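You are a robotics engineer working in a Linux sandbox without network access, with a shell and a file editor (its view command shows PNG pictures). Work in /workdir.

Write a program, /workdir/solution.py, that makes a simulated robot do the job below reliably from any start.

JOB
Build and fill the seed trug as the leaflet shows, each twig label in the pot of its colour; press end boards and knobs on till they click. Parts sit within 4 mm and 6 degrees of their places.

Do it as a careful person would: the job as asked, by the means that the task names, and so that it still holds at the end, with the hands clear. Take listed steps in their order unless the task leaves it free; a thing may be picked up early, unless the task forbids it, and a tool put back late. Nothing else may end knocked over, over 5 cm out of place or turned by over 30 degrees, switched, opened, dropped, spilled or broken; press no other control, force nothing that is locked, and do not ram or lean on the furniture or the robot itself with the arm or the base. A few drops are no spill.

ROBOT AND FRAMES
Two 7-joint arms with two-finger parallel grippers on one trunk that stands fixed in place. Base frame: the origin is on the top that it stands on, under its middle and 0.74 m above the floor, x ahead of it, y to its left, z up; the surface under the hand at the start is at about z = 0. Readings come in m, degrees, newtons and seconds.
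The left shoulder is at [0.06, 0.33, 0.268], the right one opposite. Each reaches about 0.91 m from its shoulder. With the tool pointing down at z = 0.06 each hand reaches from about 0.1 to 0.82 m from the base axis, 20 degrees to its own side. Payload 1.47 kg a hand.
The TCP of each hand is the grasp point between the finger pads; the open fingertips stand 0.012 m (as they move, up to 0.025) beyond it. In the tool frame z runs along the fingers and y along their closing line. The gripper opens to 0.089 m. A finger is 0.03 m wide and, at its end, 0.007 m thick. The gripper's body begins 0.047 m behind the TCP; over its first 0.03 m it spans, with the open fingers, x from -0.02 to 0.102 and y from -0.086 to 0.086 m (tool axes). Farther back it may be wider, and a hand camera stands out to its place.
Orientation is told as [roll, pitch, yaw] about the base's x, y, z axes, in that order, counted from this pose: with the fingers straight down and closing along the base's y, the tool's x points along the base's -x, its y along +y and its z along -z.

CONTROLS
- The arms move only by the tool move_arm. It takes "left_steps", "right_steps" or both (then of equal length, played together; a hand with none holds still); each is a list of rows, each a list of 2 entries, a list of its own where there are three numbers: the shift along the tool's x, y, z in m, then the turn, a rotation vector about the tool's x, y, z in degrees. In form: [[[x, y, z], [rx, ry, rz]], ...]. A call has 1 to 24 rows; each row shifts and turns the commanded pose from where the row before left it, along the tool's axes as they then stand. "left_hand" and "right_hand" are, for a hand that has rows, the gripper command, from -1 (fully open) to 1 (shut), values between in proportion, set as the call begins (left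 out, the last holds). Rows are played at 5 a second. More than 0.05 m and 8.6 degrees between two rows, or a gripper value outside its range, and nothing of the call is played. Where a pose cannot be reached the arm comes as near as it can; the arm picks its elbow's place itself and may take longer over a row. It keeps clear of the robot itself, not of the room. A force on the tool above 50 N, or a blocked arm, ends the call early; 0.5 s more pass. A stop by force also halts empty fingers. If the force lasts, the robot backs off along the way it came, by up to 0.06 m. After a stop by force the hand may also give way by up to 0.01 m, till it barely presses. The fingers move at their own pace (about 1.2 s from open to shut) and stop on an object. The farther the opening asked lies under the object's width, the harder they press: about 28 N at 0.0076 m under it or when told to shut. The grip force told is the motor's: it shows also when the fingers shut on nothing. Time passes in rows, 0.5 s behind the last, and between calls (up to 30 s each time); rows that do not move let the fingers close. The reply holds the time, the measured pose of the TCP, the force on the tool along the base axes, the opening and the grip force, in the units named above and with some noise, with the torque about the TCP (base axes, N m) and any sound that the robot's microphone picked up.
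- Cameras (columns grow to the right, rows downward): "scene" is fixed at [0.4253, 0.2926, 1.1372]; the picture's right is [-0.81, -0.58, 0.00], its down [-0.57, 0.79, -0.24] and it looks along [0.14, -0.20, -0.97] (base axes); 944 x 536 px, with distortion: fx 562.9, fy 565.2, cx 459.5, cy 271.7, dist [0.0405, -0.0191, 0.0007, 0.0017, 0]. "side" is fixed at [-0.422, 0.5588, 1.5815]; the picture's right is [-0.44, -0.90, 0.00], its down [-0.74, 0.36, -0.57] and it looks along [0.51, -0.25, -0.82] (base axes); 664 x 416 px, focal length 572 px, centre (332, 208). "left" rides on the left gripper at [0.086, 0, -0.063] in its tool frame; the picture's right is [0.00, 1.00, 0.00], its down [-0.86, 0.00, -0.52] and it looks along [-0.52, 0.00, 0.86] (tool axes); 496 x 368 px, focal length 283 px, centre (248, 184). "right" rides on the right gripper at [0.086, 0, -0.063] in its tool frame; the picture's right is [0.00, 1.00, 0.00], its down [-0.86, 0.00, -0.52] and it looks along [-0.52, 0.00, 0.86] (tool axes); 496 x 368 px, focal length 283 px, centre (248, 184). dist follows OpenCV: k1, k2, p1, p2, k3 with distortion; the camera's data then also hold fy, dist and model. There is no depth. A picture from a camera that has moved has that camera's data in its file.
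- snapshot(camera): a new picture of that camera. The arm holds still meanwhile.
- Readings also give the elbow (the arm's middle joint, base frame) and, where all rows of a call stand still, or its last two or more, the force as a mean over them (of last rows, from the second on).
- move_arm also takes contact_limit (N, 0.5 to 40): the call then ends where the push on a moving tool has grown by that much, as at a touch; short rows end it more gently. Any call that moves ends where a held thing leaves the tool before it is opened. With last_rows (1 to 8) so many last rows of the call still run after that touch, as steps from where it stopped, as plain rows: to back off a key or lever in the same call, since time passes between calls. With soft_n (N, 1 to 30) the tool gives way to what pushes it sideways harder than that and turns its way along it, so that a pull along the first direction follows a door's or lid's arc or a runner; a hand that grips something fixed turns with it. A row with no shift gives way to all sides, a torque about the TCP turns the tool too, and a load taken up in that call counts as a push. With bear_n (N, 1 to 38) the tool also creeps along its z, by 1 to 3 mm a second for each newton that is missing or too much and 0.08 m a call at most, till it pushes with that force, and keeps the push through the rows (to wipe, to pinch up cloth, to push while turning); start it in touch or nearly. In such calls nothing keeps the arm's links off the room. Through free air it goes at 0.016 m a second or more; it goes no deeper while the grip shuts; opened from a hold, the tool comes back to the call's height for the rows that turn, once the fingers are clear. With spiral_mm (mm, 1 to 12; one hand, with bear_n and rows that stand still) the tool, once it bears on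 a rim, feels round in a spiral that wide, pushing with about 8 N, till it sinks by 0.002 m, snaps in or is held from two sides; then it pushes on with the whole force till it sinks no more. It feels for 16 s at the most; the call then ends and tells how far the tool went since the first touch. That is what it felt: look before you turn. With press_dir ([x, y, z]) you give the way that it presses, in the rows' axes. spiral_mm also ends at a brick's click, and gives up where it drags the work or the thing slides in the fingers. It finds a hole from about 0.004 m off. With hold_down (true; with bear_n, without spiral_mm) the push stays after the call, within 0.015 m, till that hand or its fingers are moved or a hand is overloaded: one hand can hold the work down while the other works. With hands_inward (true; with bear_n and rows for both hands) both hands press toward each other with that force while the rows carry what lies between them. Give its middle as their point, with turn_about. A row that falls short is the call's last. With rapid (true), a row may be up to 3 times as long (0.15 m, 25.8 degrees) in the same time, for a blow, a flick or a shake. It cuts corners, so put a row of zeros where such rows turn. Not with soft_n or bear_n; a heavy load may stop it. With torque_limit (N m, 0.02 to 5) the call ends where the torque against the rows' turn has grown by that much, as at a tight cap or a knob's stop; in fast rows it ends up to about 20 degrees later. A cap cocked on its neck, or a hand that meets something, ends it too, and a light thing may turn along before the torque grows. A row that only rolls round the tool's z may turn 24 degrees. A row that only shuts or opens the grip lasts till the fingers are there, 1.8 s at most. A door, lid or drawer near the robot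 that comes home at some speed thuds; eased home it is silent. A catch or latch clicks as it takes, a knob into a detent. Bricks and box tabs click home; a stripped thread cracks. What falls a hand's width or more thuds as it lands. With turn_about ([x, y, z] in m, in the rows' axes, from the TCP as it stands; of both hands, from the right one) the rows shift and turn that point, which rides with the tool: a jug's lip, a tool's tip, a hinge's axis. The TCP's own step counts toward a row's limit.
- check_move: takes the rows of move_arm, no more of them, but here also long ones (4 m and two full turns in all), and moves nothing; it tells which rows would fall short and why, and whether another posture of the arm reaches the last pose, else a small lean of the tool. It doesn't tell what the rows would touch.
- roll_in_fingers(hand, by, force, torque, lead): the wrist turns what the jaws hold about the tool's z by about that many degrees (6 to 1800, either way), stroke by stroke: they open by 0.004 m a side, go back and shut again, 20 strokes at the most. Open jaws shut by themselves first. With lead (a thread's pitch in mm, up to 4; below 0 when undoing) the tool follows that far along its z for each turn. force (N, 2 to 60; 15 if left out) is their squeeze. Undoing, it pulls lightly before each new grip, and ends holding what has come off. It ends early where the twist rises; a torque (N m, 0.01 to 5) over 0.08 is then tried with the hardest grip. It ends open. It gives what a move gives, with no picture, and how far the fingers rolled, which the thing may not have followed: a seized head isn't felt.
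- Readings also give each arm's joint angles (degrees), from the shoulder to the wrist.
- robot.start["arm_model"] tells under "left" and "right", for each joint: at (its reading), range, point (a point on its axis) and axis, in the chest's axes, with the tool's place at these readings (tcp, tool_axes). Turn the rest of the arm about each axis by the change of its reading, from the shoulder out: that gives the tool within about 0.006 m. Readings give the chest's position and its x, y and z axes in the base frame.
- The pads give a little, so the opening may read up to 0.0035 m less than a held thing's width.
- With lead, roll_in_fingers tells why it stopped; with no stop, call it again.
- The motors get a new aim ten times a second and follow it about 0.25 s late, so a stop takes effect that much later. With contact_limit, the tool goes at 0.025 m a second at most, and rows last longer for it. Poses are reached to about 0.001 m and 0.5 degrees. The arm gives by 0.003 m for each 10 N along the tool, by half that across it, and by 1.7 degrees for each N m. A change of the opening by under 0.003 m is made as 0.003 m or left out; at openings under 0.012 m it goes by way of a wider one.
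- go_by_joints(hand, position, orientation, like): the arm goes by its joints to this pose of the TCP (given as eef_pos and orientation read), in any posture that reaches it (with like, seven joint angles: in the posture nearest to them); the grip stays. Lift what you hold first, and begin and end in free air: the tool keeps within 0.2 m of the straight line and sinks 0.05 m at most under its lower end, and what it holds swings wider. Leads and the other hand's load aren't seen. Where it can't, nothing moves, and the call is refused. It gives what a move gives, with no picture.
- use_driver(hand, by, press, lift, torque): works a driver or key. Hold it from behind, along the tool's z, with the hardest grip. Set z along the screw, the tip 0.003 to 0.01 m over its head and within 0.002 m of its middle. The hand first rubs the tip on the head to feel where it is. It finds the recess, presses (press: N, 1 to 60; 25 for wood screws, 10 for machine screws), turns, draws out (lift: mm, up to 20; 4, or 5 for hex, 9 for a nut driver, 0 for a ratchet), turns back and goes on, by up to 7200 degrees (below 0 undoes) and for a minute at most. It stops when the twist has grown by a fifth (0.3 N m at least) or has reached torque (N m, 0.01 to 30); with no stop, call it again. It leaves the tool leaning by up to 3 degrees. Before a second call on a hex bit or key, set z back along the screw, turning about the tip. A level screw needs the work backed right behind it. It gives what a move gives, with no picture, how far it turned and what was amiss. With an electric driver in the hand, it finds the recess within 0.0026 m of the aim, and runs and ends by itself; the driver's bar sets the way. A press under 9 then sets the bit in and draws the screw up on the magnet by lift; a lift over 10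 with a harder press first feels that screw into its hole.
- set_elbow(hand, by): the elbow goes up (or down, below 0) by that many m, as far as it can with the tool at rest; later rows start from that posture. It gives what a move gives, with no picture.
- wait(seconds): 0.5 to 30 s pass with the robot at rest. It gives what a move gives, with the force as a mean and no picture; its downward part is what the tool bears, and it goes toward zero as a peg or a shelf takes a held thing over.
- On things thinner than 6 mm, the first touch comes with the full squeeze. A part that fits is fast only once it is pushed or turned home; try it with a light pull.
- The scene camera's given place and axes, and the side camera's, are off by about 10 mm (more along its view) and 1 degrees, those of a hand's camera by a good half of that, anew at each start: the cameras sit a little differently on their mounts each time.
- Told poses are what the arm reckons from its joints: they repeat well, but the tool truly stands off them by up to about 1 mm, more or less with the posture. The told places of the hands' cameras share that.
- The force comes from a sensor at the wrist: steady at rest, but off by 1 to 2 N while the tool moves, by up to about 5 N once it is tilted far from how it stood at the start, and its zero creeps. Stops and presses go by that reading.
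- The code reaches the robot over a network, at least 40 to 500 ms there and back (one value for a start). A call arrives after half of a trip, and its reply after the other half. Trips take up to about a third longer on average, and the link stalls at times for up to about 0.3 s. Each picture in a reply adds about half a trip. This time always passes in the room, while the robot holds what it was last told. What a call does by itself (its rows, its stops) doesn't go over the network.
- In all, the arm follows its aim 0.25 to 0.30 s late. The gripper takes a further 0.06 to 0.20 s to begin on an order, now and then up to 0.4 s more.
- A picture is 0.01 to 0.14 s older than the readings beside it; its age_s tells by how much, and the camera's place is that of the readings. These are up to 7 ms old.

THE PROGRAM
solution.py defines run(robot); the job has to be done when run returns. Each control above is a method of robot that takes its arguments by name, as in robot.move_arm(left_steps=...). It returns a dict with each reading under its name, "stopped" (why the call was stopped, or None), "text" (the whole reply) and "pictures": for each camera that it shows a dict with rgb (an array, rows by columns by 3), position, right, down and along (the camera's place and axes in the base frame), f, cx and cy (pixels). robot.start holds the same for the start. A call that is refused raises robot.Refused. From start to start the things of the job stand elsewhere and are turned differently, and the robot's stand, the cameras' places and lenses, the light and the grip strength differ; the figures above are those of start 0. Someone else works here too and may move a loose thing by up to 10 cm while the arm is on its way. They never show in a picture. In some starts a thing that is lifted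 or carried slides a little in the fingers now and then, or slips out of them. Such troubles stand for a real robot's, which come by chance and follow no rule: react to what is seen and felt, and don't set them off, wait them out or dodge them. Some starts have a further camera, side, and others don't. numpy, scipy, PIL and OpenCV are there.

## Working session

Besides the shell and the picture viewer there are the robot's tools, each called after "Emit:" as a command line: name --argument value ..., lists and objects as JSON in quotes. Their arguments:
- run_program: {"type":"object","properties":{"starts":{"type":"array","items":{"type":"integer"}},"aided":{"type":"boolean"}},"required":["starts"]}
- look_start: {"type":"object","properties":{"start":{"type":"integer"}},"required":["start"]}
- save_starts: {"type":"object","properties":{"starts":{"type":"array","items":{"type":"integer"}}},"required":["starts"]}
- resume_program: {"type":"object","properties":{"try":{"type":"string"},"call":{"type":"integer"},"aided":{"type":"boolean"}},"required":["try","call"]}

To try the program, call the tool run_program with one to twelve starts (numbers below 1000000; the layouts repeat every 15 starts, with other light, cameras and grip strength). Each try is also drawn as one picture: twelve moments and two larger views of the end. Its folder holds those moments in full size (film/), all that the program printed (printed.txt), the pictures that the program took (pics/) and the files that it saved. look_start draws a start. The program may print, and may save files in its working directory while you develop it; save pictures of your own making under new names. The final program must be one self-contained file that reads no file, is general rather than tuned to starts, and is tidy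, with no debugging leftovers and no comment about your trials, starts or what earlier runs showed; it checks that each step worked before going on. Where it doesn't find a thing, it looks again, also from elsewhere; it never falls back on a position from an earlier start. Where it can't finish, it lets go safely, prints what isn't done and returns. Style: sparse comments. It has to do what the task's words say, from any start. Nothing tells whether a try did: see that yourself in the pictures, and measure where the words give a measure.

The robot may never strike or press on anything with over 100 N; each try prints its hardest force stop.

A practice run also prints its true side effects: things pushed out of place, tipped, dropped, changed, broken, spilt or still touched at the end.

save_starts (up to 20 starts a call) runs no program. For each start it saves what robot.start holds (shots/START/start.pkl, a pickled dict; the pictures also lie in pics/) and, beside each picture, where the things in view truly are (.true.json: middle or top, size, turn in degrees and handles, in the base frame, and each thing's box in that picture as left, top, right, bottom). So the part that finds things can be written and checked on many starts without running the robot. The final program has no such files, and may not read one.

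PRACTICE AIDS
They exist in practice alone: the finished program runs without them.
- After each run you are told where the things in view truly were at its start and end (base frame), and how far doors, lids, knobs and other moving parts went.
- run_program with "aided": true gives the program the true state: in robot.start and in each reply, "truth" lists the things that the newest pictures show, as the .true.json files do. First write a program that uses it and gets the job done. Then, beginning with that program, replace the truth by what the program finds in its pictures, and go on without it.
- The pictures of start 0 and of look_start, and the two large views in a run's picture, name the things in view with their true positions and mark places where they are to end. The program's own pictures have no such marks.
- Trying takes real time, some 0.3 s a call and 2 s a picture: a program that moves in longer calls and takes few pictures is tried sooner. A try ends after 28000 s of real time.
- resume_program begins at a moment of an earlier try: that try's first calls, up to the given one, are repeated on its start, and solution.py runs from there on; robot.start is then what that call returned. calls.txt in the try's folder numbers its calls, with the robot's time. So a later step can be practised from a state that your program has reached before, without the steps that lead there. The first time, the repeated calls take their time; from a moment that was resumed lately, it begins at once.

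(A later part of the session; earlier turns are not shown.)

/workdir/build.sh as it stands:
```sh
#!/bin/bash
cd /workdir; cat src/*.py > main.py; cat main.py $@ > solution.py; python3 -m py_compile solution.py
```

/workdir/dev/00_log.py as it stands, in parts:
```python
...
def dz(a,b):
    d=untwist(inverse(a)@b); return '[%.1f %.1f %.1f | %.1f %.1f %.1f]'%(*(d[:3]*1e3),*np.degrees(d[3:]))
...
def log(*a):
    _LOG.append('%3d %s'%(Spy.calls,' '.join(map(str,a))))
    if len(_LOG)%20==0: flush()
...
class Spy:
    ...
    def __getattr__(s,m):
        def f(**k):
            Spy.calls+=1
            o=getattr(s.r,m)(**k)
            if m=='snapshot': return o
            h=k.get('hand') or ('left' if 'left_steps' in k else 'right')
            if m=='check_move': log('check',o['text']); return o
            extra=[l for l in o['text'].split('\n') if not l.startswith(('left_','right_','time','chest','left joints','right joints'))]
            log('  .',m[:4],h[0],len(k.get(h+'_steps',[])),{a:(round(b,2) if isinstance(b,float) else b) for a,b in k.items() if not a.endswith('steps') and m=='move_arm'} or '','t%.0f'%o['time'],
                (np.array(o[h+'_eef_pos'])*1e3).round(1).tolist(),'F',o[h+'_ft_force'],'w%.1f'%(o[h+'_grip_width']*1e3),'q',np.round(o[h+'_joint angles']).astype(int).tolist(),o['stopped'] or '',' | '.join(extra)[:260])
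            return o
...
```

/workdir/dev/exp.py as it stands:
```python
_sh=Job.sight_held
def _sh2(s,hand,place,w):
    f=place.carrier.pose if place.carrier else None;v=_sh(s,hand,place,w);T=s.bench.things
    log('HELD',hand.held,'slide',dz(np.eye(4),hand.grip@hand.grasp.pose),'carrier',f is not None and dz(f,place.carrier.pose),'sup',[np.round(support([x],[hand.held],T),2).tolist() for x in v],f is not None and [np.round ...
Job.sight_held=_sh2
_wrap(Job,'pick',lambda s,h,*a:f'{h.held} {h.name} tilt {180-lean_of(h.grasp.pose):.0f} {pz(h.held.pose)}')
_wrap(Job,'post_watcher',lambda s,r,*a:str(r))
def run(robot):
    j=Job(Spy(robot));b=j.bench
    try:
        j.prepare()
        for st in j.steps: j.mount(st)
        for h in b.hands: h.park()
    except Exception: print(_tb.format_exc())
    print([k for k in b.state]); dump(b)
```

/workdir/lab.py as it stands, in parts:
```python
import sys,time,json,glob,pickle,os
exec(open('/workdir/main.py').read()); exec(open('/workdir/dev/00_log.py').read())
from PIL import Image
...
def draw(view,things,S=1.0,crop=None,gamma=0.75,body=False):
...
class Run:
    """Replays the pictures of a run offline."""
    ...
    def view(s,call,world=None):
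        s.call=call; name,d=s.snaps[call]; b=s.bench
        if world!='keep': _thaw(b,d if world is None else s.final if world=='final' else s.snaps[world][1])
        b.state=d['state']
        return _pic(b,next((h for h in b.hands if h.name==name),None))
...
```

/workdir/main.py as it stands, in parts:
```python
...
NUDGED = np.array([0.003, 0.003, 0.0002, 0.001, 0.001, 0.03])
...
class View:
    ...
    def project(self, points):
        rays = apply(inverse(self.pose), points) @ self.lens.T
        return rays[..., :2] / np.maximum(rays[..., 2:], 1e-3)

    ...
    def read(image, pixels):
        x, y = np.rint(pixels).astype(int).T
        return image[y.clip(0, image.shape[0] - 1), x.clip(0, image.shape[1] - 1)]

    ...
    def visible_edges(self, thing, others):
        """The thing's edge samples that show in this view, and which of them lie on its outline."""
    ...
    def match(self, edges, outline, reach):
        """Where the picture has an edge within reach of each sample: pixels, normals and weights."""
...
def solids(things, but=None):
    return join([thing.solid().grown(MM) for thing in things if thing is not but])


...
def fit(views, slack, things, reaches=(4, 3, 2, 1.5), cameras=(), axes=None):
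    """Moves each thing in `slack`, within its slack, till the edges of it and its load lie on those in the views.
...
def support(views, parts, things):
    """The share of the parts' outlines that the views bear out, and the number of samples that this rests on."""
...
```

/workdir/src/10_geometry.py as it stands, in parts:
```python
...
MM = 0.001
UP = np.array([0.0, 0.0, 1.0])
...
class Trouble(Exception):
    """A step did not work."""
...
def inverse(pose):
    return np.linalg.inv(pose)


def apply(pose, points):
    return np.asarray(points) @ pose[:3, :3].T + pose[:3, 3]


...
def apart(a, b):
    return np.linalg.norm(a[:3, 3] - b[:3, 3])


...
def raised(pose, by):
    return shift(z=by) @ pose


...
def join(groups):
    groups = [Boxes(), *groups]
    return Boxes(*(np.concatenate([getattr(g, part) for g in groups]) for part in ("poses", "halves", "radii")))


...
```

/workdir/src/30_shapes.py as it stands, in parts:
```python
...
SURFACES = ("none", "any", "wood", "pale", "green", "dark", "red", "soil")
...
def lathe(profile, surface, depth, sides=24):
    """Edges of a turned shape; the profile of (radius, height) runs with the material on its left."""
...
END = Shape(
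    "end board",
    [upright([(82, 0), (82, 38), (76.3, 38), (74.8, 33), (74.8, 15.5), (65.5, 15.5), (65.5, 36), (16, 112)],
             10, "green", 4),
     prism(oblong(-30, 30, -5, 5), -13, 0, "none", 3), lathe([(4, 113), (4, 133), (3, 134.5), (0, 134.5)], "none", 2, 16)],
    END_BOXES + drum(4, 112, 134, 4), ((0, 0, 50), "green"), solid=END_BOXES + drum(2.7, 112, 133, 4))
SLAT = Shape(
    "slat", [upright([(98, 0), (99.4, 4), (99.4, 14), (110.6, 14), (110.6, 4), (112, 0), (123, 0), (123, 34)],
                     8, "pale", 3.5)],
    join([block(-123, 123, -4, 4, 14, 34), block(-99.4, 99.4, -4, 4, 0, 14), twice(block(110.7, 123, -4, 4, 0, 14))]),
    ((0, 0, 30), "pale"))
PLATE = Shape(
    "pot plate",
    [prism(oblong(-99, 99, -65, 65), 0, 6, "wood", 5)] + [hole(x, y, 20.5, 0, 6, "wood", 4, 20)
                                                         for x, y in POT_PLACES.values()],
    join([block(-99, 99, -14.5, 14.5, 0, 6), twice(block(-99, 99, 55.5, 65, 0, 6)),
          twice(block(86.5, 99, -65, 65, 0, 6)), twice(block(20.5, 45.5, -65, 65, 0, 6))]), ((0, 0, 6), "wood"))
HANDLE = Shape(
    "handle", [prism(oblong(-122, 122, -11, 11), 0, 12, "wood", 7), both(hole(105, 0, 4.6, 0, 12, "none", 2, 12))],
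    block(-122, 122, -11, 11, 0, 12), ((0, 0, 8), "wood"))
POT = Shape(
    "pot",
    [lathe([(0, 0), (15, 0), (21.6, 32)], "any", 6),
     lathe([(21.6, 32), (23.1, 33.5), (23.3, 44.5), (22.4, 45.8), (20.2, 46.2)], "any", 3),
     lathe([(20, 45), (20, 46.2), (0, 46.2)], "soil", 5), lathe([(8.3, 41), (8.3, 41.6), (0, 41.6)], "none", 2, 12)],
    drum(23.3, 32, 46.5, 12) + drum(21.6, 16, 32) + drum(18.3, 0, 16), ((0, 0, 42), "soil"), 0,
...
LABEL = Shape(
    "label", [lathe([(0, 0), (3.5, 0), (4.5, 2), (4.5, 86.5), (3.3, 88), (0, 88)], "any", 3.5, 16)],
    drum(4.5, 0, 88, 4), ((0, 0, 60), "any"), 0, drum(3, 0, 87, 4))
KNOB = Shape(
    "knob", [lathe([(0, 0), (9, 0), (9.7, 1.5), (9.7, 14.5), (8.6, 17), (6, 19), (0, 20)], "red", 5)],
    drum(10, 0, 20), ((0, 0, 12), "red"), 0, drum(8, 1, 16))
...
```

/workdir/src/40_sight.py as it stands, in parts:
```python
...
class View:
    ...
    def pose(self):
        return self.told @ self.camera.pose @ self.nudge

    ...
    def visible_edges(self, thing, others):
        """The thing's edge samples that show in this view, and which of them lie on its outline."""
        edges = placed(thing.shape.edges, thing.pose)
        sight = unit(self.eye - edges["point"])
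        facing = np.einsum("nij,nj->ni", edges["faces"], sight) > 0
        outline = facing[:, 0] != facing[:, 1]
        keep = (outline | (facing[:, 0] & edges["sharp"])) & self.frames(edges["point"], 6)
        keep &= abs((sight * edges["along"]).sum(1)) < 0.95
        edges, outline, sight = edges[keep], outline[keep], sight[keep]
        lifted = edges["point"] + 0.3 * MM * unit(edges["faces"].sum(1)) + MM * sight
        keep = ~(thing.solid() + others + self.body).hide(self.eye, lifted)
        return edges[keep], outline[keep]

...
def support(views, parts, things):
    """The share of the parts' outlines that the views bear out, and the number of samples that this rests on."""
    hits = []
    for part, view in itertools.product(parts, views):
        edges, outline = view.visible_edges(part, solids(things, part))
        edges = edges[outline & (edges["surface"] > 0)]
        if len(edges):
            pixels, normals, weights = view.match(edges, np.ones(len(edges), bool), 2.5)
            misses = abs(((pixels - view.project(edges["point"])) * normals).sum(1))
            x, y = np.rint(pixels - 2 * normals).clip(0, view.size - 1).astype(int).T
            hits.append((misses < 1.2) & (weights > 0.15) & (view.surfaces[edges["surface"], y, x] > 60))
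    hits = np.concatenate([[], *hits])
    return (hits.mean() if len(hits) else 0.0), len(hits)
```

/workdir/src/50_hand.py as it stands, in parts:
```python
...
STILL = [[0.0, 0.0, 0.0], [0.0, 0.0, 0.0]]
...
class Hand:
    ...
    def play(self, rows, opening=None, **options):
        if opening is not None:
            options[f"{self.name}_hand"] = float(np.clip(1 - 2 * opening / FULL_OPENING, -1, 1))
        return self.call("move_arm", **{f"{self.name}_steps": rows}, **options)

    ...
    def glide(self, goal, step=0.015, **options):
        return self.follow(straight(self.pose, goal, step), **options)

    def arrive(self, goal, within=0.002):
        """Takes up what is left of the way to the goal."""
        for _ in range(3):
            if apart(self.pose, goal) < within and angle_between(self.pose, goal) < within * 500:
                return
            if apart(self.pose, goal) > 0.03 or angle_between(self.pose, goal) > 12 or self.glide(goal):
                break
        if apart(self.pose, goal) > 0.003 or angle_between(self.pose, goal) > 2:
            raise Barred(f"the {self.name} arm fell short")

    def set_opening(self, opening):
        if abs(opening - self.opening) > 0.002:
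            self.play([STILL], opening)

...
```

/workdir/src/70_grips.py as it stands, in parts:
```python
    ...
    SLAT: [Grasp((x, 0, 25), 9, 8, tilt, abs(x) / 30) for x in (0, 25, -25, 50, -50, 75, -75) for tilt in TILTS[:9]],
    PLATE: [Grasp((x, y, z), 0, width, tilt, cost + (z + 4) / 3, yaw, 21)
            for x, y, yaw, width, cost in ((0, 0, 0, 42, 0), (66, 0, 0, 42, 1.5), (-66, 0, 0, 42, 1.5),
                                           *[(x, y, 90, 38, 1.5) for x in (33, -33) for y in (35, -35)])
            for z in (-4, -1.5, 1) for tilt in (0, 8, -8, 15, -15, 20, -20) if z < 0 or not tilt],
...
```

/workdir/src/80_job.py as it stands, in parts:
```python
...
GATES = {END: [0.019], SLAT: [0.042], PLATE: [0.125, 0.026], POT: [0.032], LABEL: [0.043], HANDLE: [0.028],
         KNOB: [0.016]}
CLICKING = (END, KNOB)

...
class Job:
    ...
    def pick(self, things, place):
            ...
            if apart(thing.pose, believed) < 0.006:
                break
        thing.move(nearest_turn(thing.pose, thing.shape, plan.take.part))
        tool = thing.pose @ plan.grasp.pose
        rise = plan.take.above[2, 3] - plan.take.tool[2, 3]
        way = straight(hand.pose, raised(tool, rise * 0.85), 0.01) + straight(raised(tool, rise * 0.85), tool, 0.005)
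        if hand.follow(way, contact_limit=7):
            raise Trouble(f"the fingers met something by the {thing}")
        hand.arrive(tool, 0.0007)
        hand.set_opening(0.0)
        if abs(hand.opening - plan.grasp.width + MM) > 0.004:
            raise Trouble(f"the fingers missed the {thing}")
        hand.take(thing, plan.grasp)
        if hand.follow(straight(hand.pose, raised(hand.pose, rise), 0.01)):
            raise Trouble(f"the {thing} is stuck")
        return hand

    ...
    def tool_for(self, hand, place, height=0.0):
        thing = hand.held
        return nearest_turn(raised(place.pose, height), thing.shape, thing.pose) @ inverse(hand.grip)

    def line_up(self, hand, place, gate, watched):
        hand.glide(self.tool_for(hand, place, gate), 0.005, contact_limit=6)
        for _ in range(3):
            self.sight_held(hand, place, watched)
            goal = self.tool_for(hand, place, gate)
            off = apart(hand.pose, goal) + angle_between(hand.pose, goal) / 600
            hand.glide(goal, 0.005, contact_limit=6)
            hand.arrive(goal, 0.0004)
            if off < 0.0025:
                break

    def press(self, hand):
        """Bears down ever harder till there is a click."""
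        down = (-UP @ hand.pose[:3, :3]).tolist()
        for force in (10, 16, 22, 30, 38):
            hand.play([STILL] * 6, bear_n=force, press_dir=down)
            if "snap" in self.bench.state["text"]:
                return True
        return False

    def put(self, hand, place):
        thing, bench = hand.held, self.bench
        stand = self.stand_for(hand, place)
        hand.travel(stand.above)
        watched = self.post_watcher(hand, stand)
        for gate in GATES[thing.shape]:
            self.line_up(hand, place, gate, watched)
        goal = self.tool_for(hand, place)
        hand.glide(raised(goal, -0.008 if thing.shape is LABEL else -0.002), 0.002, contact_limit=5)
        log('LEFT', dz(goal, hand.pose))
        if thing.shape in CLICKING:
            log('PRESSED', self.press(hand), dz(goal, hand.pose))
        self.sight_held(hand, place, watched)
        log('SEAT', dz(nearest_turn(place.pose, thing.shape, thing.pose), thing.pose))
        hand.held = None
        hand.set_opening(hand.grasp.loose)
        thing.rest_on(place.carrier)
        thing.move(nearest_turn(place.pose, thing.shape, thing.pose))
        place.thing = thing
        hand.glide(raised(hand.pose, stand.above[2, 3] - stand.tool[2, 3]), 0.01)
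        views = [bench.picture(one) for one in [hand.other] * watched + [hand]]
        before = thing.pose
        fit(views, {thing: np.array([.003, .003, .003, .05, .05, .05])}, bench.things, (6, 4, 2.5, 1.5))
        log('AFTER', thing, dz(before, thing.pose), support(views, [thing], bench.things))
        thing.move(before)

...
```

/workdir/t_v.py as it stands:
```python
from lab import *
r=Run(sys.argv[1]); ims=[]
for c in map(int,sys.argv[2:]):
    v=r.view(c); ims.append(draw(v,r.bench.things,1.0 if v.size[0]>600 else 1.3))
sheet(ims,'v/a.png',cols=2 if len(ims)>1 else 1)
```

View /workdir/v/a.png

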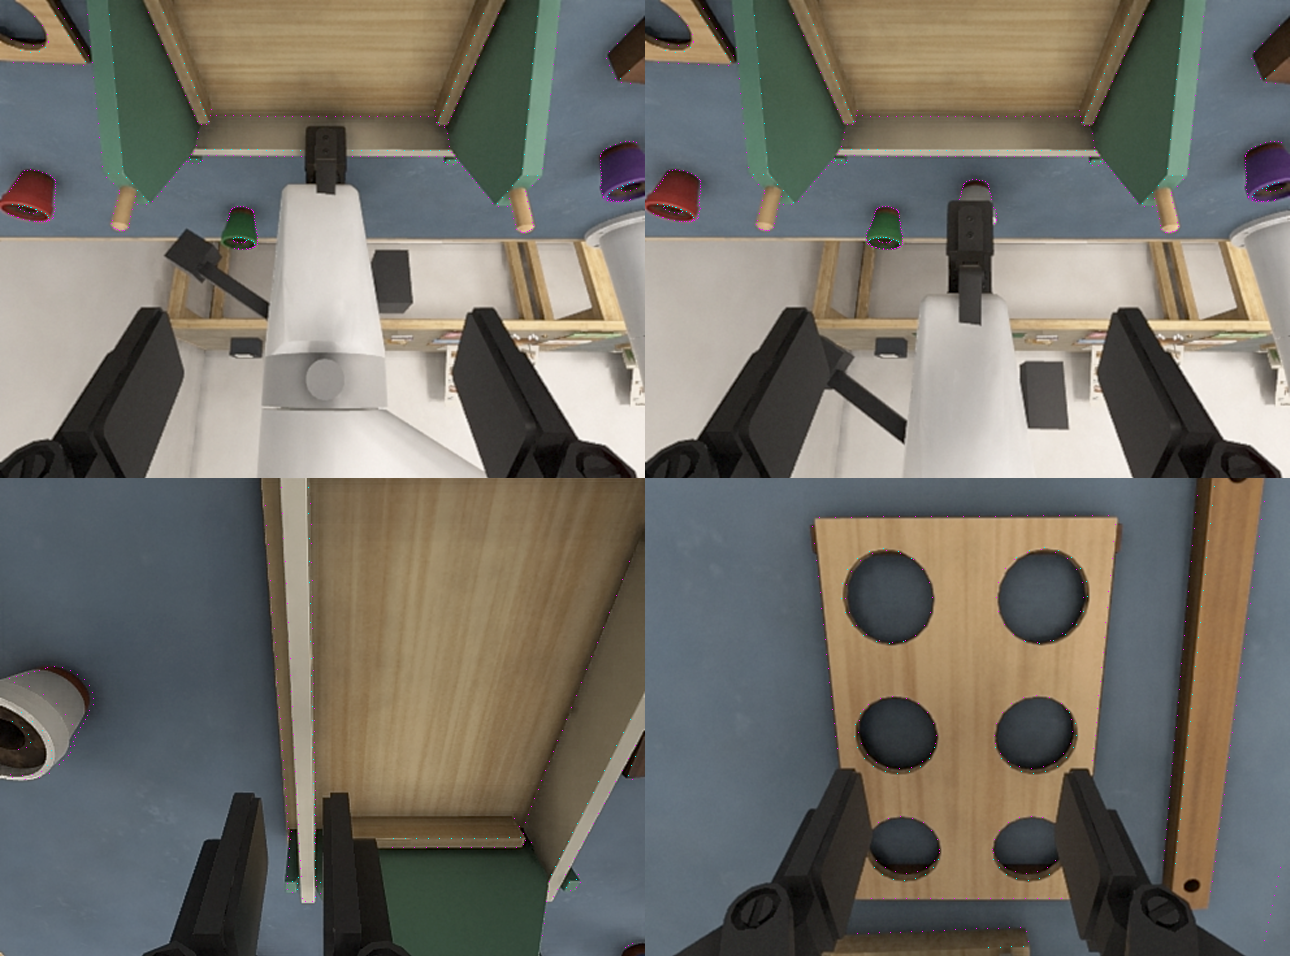

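```bash
cd /workdir && python - <<'E'
s=open('src/70_grips.py').read()
s=s.replace('cost + (z + 4) / 3, yaw, 21)','cost + (z + 4) / 3, yaw, 34)').replace('(0, 0, 0, 42, 0), (66, 0, 0, 42, 1.5), (-66, 0, 0, 42, 1.5)','(0, 0, 0, 29, 0), (66, 0, 0, 29, 1.5), (-66, 0, 0, 29, 1.5)').replace('(x, y, 90, 38, 1.5)','(x, y, 90, 25, 1.5)')
open('src/70_grips.py','w').write(s)
s=open('src/80_job.py').read()
s=s.replace('hand.arrive(tool, 0.0007)','hand.arrive(tool, 0.0013)')
s=s.replace('''            hand.glide(goal, 0.005, contact_limit=6)
            hand.arrive(goal, 0.0004)
            if off < 0.0025:
                break
''','''            if off > 0.0012:
                hand.glide(goal, 0.005, contact_limit=6)
            if off < 0.004:
                break
''')
s=s.replace('(10, 16, 22, 30, 38)','(10, 16, 23, 30, 38)')
open('src/80_job.py','w').write(s)
s=open('src/50_hand.py').read()
s=s.replace('''        for _ in range(3):
            if apart(self.pose, goal) < within''','''        for _ in range(2):
            if apart(self.pose, goal) < within''')
open('src/50_hand.py','w').write(s)
s=open('dev/00_log.py').read()
s=s.replace("""{a:(round(b,2) if isinstance(b,float) else b) for a,b in k.items() if not a.endswith('steps') and m=='move_arm'} or ''""","""' '.join(f'{a[:5]}={b:.2g}' for a,b in k.items() if isinstance(b,(int,float)))""")
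s=s.replace("""o['stopped'] or '',' | '.join(extra)[:260])""","""' | '.join(extra).replace('the force on the tool changed by as much as was asked; the commanded pose now lies on the row\\'s line, as far along as the tool got','TOUCH')[:300])""")
open('dev/00_log.py','w').write(s)
E
./build.sh dev/00_log.py dev/exp.py
```

```text
(no output)
```

Emit:
run_program --starts '[0]' --aided true

```text
start 0: the program ran to its end; ended at 362 s after 160 calls; force stops 0; side effects: none; picture: runs/012_start0/film.png
truly, at the start (base frame, m): trug floor middle [0.509, 0.02, 0.016], turned 0.0 degrees; side slat middle [0.189, -0.046, 0.029], turned 174.0 degrees; side slat middle [0.183, -0.098, 0.029], turned 174.0 degrees; pot plate middle [0.772, -0.035, 0.012], turned 177.0 degrees; red thumb pot middle [0.835, 0.201, 0.023], turned 154.0 degrees; red twig label middle [0.207, 0.035, 0.049], turned 173.0 degrees; yellow thumb pot middle [0.1, 0.133, 0.023], turned -73.0 degrees; yellow twig label middle [0.088, 0.05, 0.049], turned 173.0 degrees; blue thumb pot middle [0.229, -0.213, 0.023], turned -89.0 degrees; blue twig label middle [0.286, 0.025, 0.049], turned 173.0 degrees; purple thumb pot middle [0.216, 0.153, 0.023], turned 89.0 degrees; purple twig label middle [0.128, 0.045, 0.049], turned 173.0 degrees; white thumb pot middle [0.503, 0.222, 0.023], turned 51.0 degrees; white twig label middle [0.167, 0.04, 0.049], turned 173.0 degrees; green thumb pot middle [0.62, 0.287, 0.023], turned 168.0 degrees; green twig label middle [0.247, 0.03, 0.049], turned 173.0 degrees
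truly, at the end (base frame, m): trug floor middle [0.51, 0.021, 0.016], turned 0.0 degrees; side slat middle [0.51, 0.091, 0.033], turned 180.0 degrees; side slat middle [0.51, -0.049, 0.033], turned 180.0 degrees; pot plate middle [0.51, 0.022, 0.035], turned 180.0 degrees; red thumb pot middle [0.835, 0.201, 0.023], turned 154.0 degrees; red twig label middle [0.207, 0.035, 0.049], turned 173.0 degrees; yellow thumb pot middle [0.1, 0.133, 0.023], turned -73.0 degrees; yellow twig label middle [0.088, 0.05, 0.049], turned 173.0 degrees; blue thumb pot middle [0.229, -0.213, 0.023], turned -89.0 degrees; blue twig label middle [0.286, 0.025, 0.049], turned 173.0 degrees; purple thumb pot middle [0.216, 0.153, 0.023], turned 89.0 degrees; purple twig label middle [0.128, 0.045, 0.049], turned 173.0 degrees; white thumb pot middle [0.503, 0.222, 0.023], turned 51.0 degrees; white twig label middle [0.167, 0.04, 0.049], turned 173.0 degrees; green thumb pot middle [0.62, 0.287, 0.023], turned 168.0 degrees; green twig label middle [0.247, 0.03, 0.049], turned 173.0 degrees
Traceback (most recent call last):
  File "solution.py", line 1632, in run
    for st in j.steps: j.mount(st)
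                       ~~~~~~~^^^^
  File "solution.py", line 1548, in mount
    self.put(self.pick(things, place), place)
             ~~~~~~~~~^^^^^^^^^^^^^^^
  File "solution.py", line 1609, in g
    t=_time.process_time(); r=f(self,*a,**k); m=show(self,r,*a,**k)
                              ~^^^^^^^^^^^^^
  File "solution.py", line 1444, in pick
    raise Trouble(f"the {thing} is not where it was")
<run_path>.Trouble: the red pot is not where it was

['stopped', 'text', 'time', 'left_eef_pos', 'left_orientation', 'left_ft_force', 'left_mean force', 'left_moment', 'left_grip_width', 'left_grasp_force', 'left_joint angles', 'left_elbow', 'right_eef_pos', 'right_orientation', 'right_ft_force', 'right_mean force', 'right_moment', 'right_grip_width', 'right_grasp_force', 'right_joint angles', 'right_elbow', "left joints allow a turn about the tool's z of", 'chest position', 'chest axes', 'truth', 'pictures']
real 151 s cpu 35 s
```

```bash
cd /workdir && sed -n '/^13[0-9] /,$p' runs/012_start0/log.txt | grep -v "take_stock" | cut -c1-220;  grep -c PIC runs/012_start0/log.txt; OMP_NUM_THREADS=1 python t_v.py 012 $(grep PIC runs/012_start0/log.txt | tail -6 | head -6 | awk '{print $1}' | sed -n '1p;2p;4p;6p')
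```

```text
130 PIC left
130 AFTER slat [0.9 -0.1 0.3 | -1.9 -0.1 -0.2] (np.float64(0.9159663865546218), 119)
131   . move r 1 right=-0.42 t302 [591.5, -46.0, 192.4] F [0.4, 0.0, 0.3] w63.6 q [-12, 43, 36, 79, 24, 76, 70] 
132   . move r 16  t305 [763.2, -34.0, 99.0] F [0.5, -0.3, 0.4] w63.6 q [18, 63, 16, 46, -25, 60, 38] 
133 PIC right
133 notice floor,pot plate,handle cpu0.1
134   . move r 19 conta=7 t310 [766.5, -34.6, 29.2] F [0.2, -0.3, 0.2] w63.6 q [18, 70, 15, 46, -25, 54, 38] 
135   . move r 4  t311 [765.0, -34.7, 29.3] F [0.3, -0.2, 0.2] w63.6 q [18, 69, 15, 47, -25, 53, 38] 
136   . move r 1 right=1 t313 [764.5, -34.9, 29.2] F [0.2, -0.2, 1.3] w28.6 q [18, 69, 14, 47, -25, 53, 39] 
137   . move r 11  t316 [764.5, -35.0, 98.7] F [0.6, -0.2, -0.5] w28.6 q [18, 63, 15, 46, -24, 60, 37] 
137 pick pot plate right tilt 15 (771.5 -35.5 78.5 y176.3 l0.1) cpu0.3
138   . move l 15  t320 [455.3, 519.3, 245.7] F [0.2, -0.2, -0.3] w16.7 q [2, -7, -26, 121, -3, 66, 16] 
139   . move l 15  t323 [150.1, 667.5, 325.8] F [0.4, -0.2, -0.3] w16.7 q [-22, -35, -39, 124, -21, 85, 21] 
140   . move r 15  t327 [503.0, 23.9, 213.4] F [0.6, -0.1, -0.5] w28.6 q [19, 13, 25, 108, -20, 51, 55] 
141   . move l 1 left_=-1 t329 [150.1, 667.6, 325.7] F [0.3, -0.3, -0.2] w88.7 q [-22, -35, -39, 124, -21, 85, 21] 
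142   . move l 23  t334 [470.1, 176.9, 227.8] F [0.1, -0.1, 0.4] w88.7 q [17, -14, -14, 142, 58, 51, 70] 
142 post_watcher True cpu0.3
143   . move r 11 conta=6 t337 [503.2, 23.4, 178.4] F [0.4, -0.2, -0.2] w28.6 q [19, 15, 24, 111, -23, 46, 56] 
144 PIC left
145 PIC right
145 HELD pot plate slide [0.8 -0.2 -0.8 | 1.0 -0.3 0.1] carrier [0.5 -0.1 0.1 | -0.0 0.0 -0.4] sup [[0.88, 122.0], [0.69, 101.0]] [[0.48, 198.0], [0.84, 89.0]] off [33.7 1.4 -121.9 | 1.0 -0.2 -0.6]
146   . move r 4 conta=6 t339 [502.8, 21.8, 176.8] F [0.5, -0.5, -0.2] w28.6 q [20, 15, 24, 111, -23, 46, 58] 
147   . move r 23 conta=6 t344 [502.7, 22.1, 77.9] F [0.8, -0.1, -0.2] w28.6 q [21, 25, 21, 114, -34, 35, 68] 
148 PIC left
149 PIC right
149 HELD pot plate slide [0.3 -0.6 0.7 | 0.6 -0.1 0.1] carrier [-0.1 -0.1 0.3 | -0.0 0.0 0.1] sup [[0.86, 170.0], [0.79, 103.0]] [[0.72, 127.0], [0.0, 49.0]] off [6.1 0.4 -23.3 | -0.5 0.1 0.3]
150   . move r 4 conta=6 t346 [502.7, 22.5, 79.9] F [0.5, -0.3, -0.2] w28.6 q [21, 25, 21, 114, -34, 36, 67] 
151   . move r 18 conta=5 t348 [502.6, 22.3, 70.0] F [0.6, 0.0, -0.4] w28.6 q [21, 26, 20, 115, -35, 34, 67] stopped in row 9 (right hand): TOUCH
151 LEFT [4.0 0.1 -15.7 | 0.0 -0.1 -0.2]
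152 PIC left
153 PIC right
153 HELD pot plate slide [0.9 -0.9 -0.5 | 0.7 -0.1 0.2] carrier [-0.1 0.5 0.1 | 0.0 -0.0 -0.1] sup [[0.97, 134.0], [0.72, 102.0]] [[0.62, 109.0], [0.59, 68.0]] off [4.5 -0.6 -16.8 | 0.2 -0.0 -0.1]
153 SEAT [0.1 -0.9 17.4 | -0.1 -0.0 0.1]
154   . move r 1 right=0.14 t350 [502.9, 22.4, 70.3] F [0.5, -0.2, 0.4] w37.7 q [21, 26, 20, 115, -35, 34, 67] 
155   . move r 20  t354 [502.1, 22.8, 230.8] F [0.6, -0.3, -0.3] w37.7 q [18, 12, 26, 107, -20, 54, 54] 
156 PIC left
157 PIC right
157 AFTER pot plate [0.0 -1.3 -0.8 | -1.1 0.1 -0.1] (np.float64(0.8952702702702703), 296)
158   . move l 1 left_=-0.41 t357 [470.1, 177.0, 227.7] F [0.0, -0.1, 0.5] w62.9 q [17, -14, -14, 142, 58, 51, 70] 
159   . move l 22  t362 [828.5, 202.9, 128.9] F [0.3, -0.2, 0.1] w62.9 q [14, 58, -10, 53, 13, 50, -12] 
160 PIC left
160 find_again red pot False (834.0 201.8 0.0 y0.0 l0.0) cpu0.0
160 notice - cpu0.1
52
```

View /workdir/v/a.png

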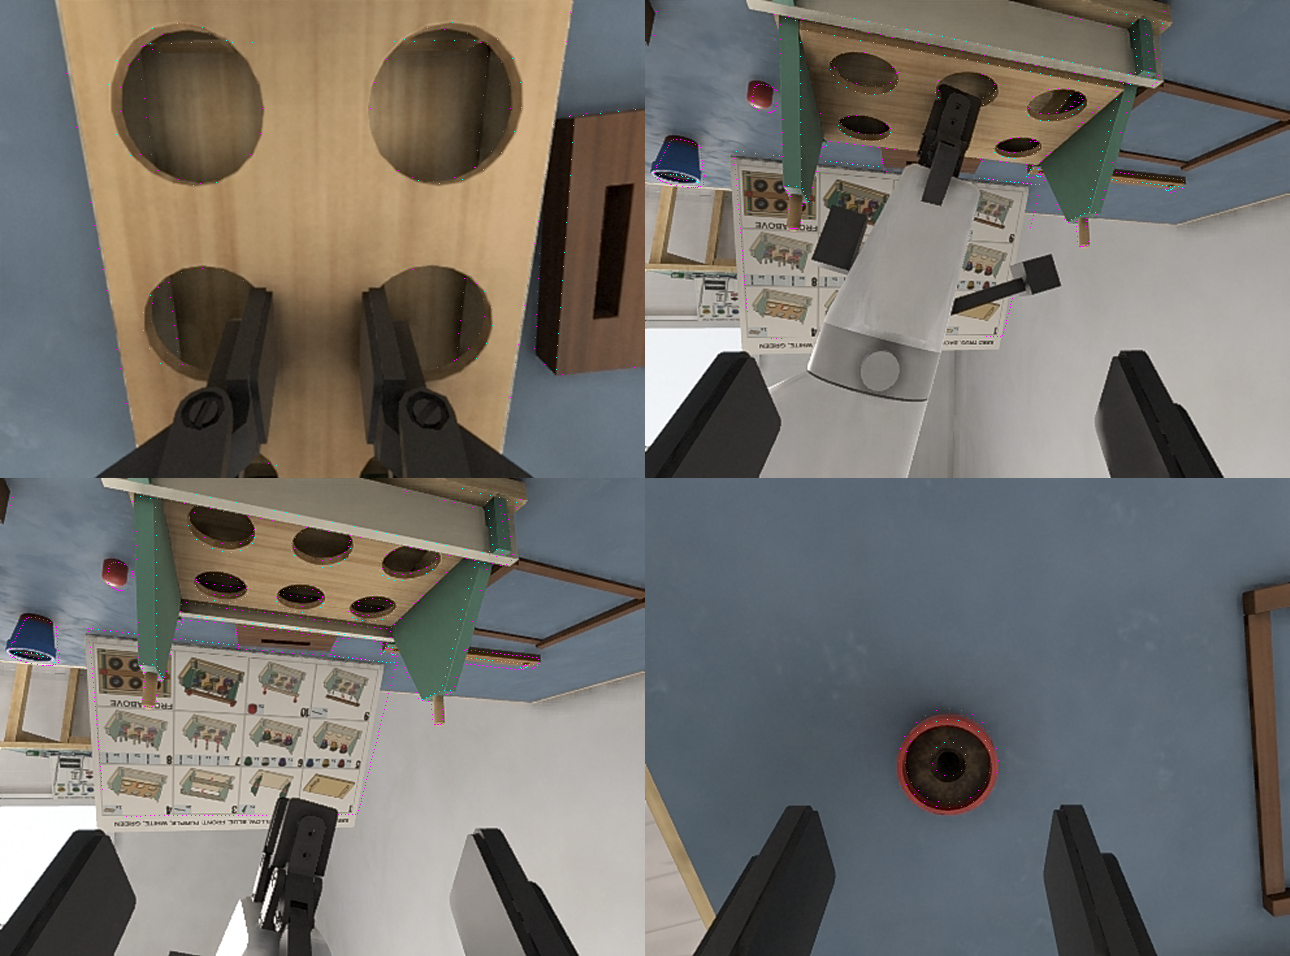

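```bash
cd /workdir && cat > t_s.py <<'E'
from lab import *
r=Run('012'); v=r.view(160); b=r.bench; t=[t for t in b.things if str(t)=='red pot'][0]
for k in range(2):
    e,o=v.visible_edges(t,solids(b.things,t)); e=e[o&(e['surface']>0)]
    px,n,w=v.match(e,np.ones(len(e),bool),2.5); m=((px-v.project(e['point']))*n).sum(1)
    l=apply(inverse(t.pose),e['point'])*1e3
    x,y=np.rint(px-2*n).astype(int).T
    for row in sorted(zip(l[:,2].round(1),np.hypot(*l[:,:2].T).round(1),e['surface'],m.round(1),w.round(2),v.surfaces[e['surface'],y,x]))[::3]: print(*row,end=' | ')
    print(support([v],[t],b.things)); p=t.pose
    fit([v],{t:NUDGED},b.things,(6,4,2.5,1.5)); print(dz(p,t.pose))
Image.fromarray(draw(v,[t],6,(180,160,290,280))).save('v/a.png')
E
OMP_NUM_THREADS=1 python t_s.py
```

```text
33.5 23.1 1 -2.0 1.0 255 | 33.5 23.1 1 0.1 0.03 200 | 33.5 23.1 1 1.4 0.09 57 | 44.5 23.3 1 -1.7 1.0 255 | 44.5 23.3 1 -0.5 1.0 255 | 44.5 23.3 1 0.3 1.0 255 | 44.5 23.3 1 1.3 1.0 255 | 44.5 23.3 1 1.9 1.0 255 | 46.2 20.0 7 -2.0 0.0 255 | 46.2 20.0 7 0.1 1.0 46 | 46.2 20.0 7 0.9 0.95 255 | 46.2 20.0 7 1.3 0.72 255 | 46.2 20.0 7 1.5 1.0 0 | (np.float64(0.28205128205128205), 39)
[-2.3 1.0 0.0 | 0.0 0.0 0.0]
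33.5 23.1 1 -0.4 1.0 255 | 33.5 23.1 1 -0.1 0.98 255 | 33.5 23.1 1 0.5 1.0 255 | 44.5 23.3 1 0.2 1.0 255 | 44.5 23.3 1 0.8 1.0 255 | 44.5 23.3 1 1.4 1.0 255 | 44.5 23.3 1 1.6 1.0 255 | 44.5 23.3 1 1.9 1.0 255 | 46.2 20.0 7 -2.6 0.6 255 | 46.2 20.0 7 -2.3 1.0 253 | 46.2 20.0 7 -1.7 0.98 255 | 46.2 20.0 7 -1.4 1.0 255 | 46.2 20.0 7 -0.8 1.0 0 | (np.float64(0.41025641025641024), 39)
[0.0 0.4 0.0 | 0.0 -0.0 -0.0]
```

View /workdir/v/a.png

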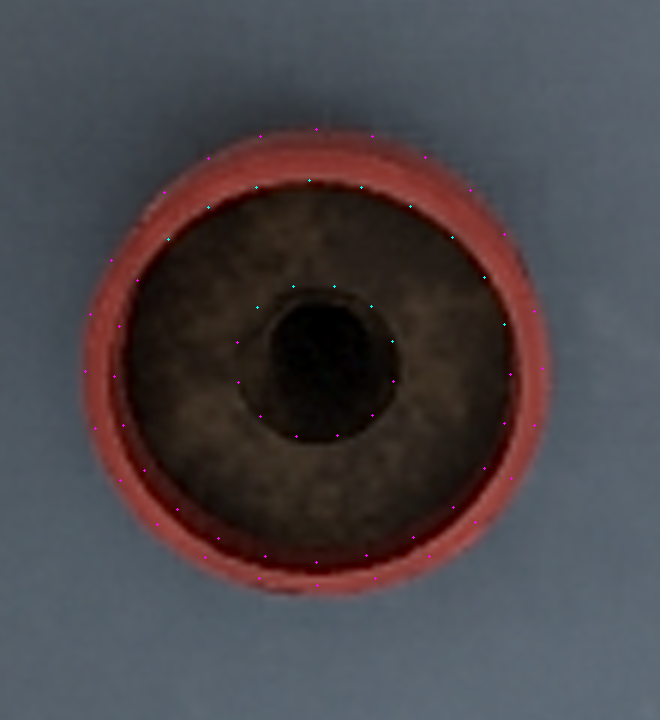

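```bash
cd /workdir && python - <<'E'
s=open('src/30_shapes.py').read()
s=s.replace('''(22.4, 45.8), (20.2, 46.2)], "any", 3),
     lathe([(20, 45), (20, 46.2), (0, 46.2)], "soil", 5), lathe([(8.3, 41), (8.3, 41.6), (0, 41.6)], "none", 2, 12)],''','''(22.4, 45.8), (21.2, 46.2)], "any", 3),
     lathe([(21.2, 46.2), (20.5, 45.6), (20.45, 43)], "none", 1),
     lathe([(20, 45), (20, 46.2), (0, 46.2)], "soil", 5)],''')
open('src/30_shapes.py','w').write(s)
s=open('src/40_sight.py').read()
s=s.replace('''        keep &= abs((sight * edges["along"]).sum(1)) < 0.95
''','''        keep &= (abs((sight * edges["along"]).sum(1)) < 0.95) & (edges["surface"] != SURFACES.index("soil"))
''')
s=s.replace('''            pixels, normals, weights = view.match(edges, np.ones(len(edges), bool), 2.5)
''','''            near = max(1.2, 1.1 * MM * view.lens[0, 0] / apart(view.pose, part.pose))
            pixels, normals, weights = view.match(edges, np.ones(len(edges), bool), np.ceil(2 * near))
''').replace('(misses < 1.2)','(misses < near)')
open('src/40_sight.py','w').write(s)

s=open('src/80_job.py').read()
a=s.index('        for gate in GATES[thing.shape]:\n            self.line_up'); b=s.index("        if thing.shape in CLICKING:")
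s=s[:a]+'''        self.insert(hand, place, watched)
        goal = self.tool_for(hand, place)
        log('LEFT', dz(goal, hand.pose))
'''+s[b:]
s=s.replace('''    def press(self, hand):
        """Bears down ever harder till there is a click."""
        down = (-UP @ hand.pose[:3, :3]).tolist()
        for force in (10, 16, 23, 30, 38):
            hand.play([STILL] * 6, bear_n=force, press_dir=down)
''','''    def height(self, hand, place):
        return hand.held.pose[2, 3] - place.pose[2, 3]

    def lower(self, hand, place, height, enough):
        """Lowers the held part to a height over its seat, feeling round for the way in if it catches."""
        for catches in range(3):
            step = 0.002 if self.height(hand, place) - height < 0.05 else 0.004
            goal = raised(hand.pose, height - self.height(hand, place)) if catches else self.tool_for(hand, place, height)
            hand.glide(goal, step, contact_limit=5)
            if self.height(hand, place) > enough and catches < 2:
                hand.bear(9, **({"spiral_mm": 3} if catches else {}))
            if self.height(hand, place) <= enough:
                return True
        return False

    def insert(self, hand, place, watched):
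        gates = GATES[hand.held.shape]
        stages = [(gate, below, below + 0.004) for gate, below in zip(gates, gates[1:])]
        stages.append((gates[-1], -0.002 - 0.006 * (hand.held.shape is LABEL), SEATED[hand.held.shape]))
        for _ in range(3):
            for gate, below, enough in stages:
                if self.height(hand, place) > gate - 0.004:
                    self.line_up(hand, place, gate, watched)
                if not self.lower(hand, place, below, enough):
                    break
            else:
                return
            hand.glide(raised(hand.pose, gate + 0.002 - self.height(hand, place)), 0.005)
        raise Trouble(f"the {hand.held} does not go in")

    def press(self, hand):
        """Bears down ever harder till there is a click."""
        for force in (12, 17, 23, 30, 38):
            hand.bear(force)
''')
s=s.replace('CLICKING = (END, KNOB)','''SEATED = {END: 0.004, SLAT: 0.003, PLATE: 0.003, POT: 0.005, LABEL: 0.004, HANDLE: 0.003, KNOB: 0.005}
CLICKING = (END, KNOB)''')
open('src/80_job.py','w').write(s)
s=open('src/50_hand.py').read()
s=s.replace('''    def set_opening(self''','''    def bear(self, force, **options):
        """Presses straight down with this force."""
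        self.play([STILL] * 6, bear_n=force, press_dir=(-UP @ self.pose[:3, :3]).tolist(), **options)

    def set_opening(self''')
open('src/50_hand.py','w').write(s)
E
./build.sh dev/00_log.py dev/exp.py;OMP_NUM_THREADS=1 python t_s.py
```

```text
33.5 23.1 1 -2.0 1.0 255 | 33.5 23.1 1 0.1 0.03 200 | 33.5 23.1 1 1.4 0.09 57 | 44.5 23.3 1 -1.7 1.0 255 | 44.5 23.3 1 -0.5 1.0 255 | 44.5 23.3 1 0.3 1.0 255 | 44.5 23.3 1 1.3 1.0 255 | 44.5 23.3 1 1.9 1.0 255 | (np.float64(0.375), 24)
[-2.8 1.1 0.0 | -0.0 0.0 0.0]
33.5 23.1 1 0.2 1.0 255 | 33.5 23.1 1 0.8 0.96 255 | 33.5 23.1 1 1.4 1.0 255 | 44.5 23.3 1 0.3 1.0 255 | 44.5 23.3 1 0.5 1.0 255 | 44.5 23.3 1 0.9 1.0 255 | 44.5 23.3 1 1.1 1.0 255 | 44.5 23.3 1 1.2 1.0 255 | (np.float64(0.9583333333333334), 24)
[-0.2 0.0 0.0 | -0.0 0.0 0.0]
```

Emit:
run_program --starts '[0]' --aided true

```text
start 0: the program ran to its end; ended at 219 s after 78 calls; force stops 1, the hardest at 50 N; side effects: tg end0 is still touched; trug leaflet is still touched; picture: runs/013_start0/film.png
truly, at the start (base frame, m): trug floor middle [0.509, 0.02, 0.016], turned 0.0 degrees; side slat middle [0.189, -0.046, 0.029], turned 174.0 degrees; side slat middle [0.183, -0.098, 0.029], turned 174.0 degrees; pot plate middle [0.772, -0.035, 0.012], turned 177.0 degrees; red thumb pot middle [0.835, 0.201, 0.023], turned 154.0 degrees; red twig label middle [0.207, 0.035, 0.049], turned 173.0 degrees; yellow thumb pot middle [0.1, 0.133, 0.023], turned -73.0 degrees; yellow twig label middle [0.088, 0.05, 0.049], turned 173.0 degrees; blue thumb pot middle [0.229, -0.213, 0.023], turned -89.0 degrees; blue twig label middle [0.286, 0.025, 0.049], turned 173.0 degrees; purple thumb pot middle [0.216, 0.153, 0.023], turned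 89.0 degrees; purple twig label middle [0.128, 0.045, 0.049], turned 173.0 degrees; white thumb pot middle [0.503, 0.222, 0.023], turned 51.0 degrees; white twig label middle [0.167, 0.04, 0.049], turned 173.0 degrees; green thumb pot middle [0.62, 0.287, 0.023], turned 168.0 degrees; green twig label middle [0.247, 0.03, 0.049], turned 173.0 degrees
truly, at the end (base frame, m): trug floor middle [0.51, 0.057, 0.016], turned 6.0 degrees; side slat middle [0.174, -0.018, 0.029], turned -160.0 degrees; side slat middle [0.195, -0.063, 0.029], turned -159.0 degrees; pot plate middle [0.777, -0.024, 0.012], turned 171.0 degrees; red thumb pot middle [0.835, 0.201, 0.023], turned 154.0 degrees; red twig label middle [0.208, 0.05, 0.049], turned 178.0 degrees; yellow thumb pot middle [0.1, 0.133, 0.023], turned -73.0 degrees; yellow twig label middle [0.087, 0.051, 0.049], turned 178.0 degrees; blue thumb pot middle [0.229, -0.213, 0.023], turned -89.0 degrees; blue twig label middle [0.284, 0.041, 0.049], turned 178.0 degrees; purple thumb pot middle [0.216, 0.153, 0.023], turned 89.0 degrees; purple twig label middle [0.127, 0.05, 0.049], turned 178.0 degrees; white thumb pot middle [0.503, 0.222, 0.023], turned 51.0 degrees; white twig label middle [0.165, 0.051, 0.049], turned 178.0 degrees; green thumb pot middle [0.62, 0.287, 0.023], turned 168.0 degrees; green twig label middle [0.248, 0.047, 0.049], turned 178.0 degrees
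Traceback (most recent call last):
  File "solution.py", line 1666, in run
    for st in j.steps: j.mount(st)
                       ~~~~~~~^^^^
  File "solution.py", line 1582, in mount
    self.put(self.pick(things, place), place)
    ~~~~~~~~^^^^^^^^^^^^^^^^^^^^^^^^^^^^^^^^^
  File "solution.py", line 1560, in put
    self.insert(hand, place, watched)
    ~~~~~~~~~~~^^^^^^^^^^^^^^^^^^^^^^
  File "solution.py", line 1545, in insert
    raise Trouble(f"the {hand.held} does not go in")
<run_path>.Trouble: the end board does not go in

['stopped', 'text', 'time', 'left_eef_pos', 'left_orientation', 'left_ft_force', 'left_mean force', 'left_moment', 'left_grip_width', 'left_grasp_force', 'left_joint angles', 'left_elbow', 'right_eef_pos', 'right_orientation', 'right_ft_force', 'right_mean force', 'right_moment', 'right_grip_width', 'right_grasp_force', 'right_joint angles', 'right_elbow', "left joints allow a turn about the tool's z of", 'chest position', 'chest axes', 'stops so far', 'truth', 'pictures']
real 122 s cpu 24 s
```

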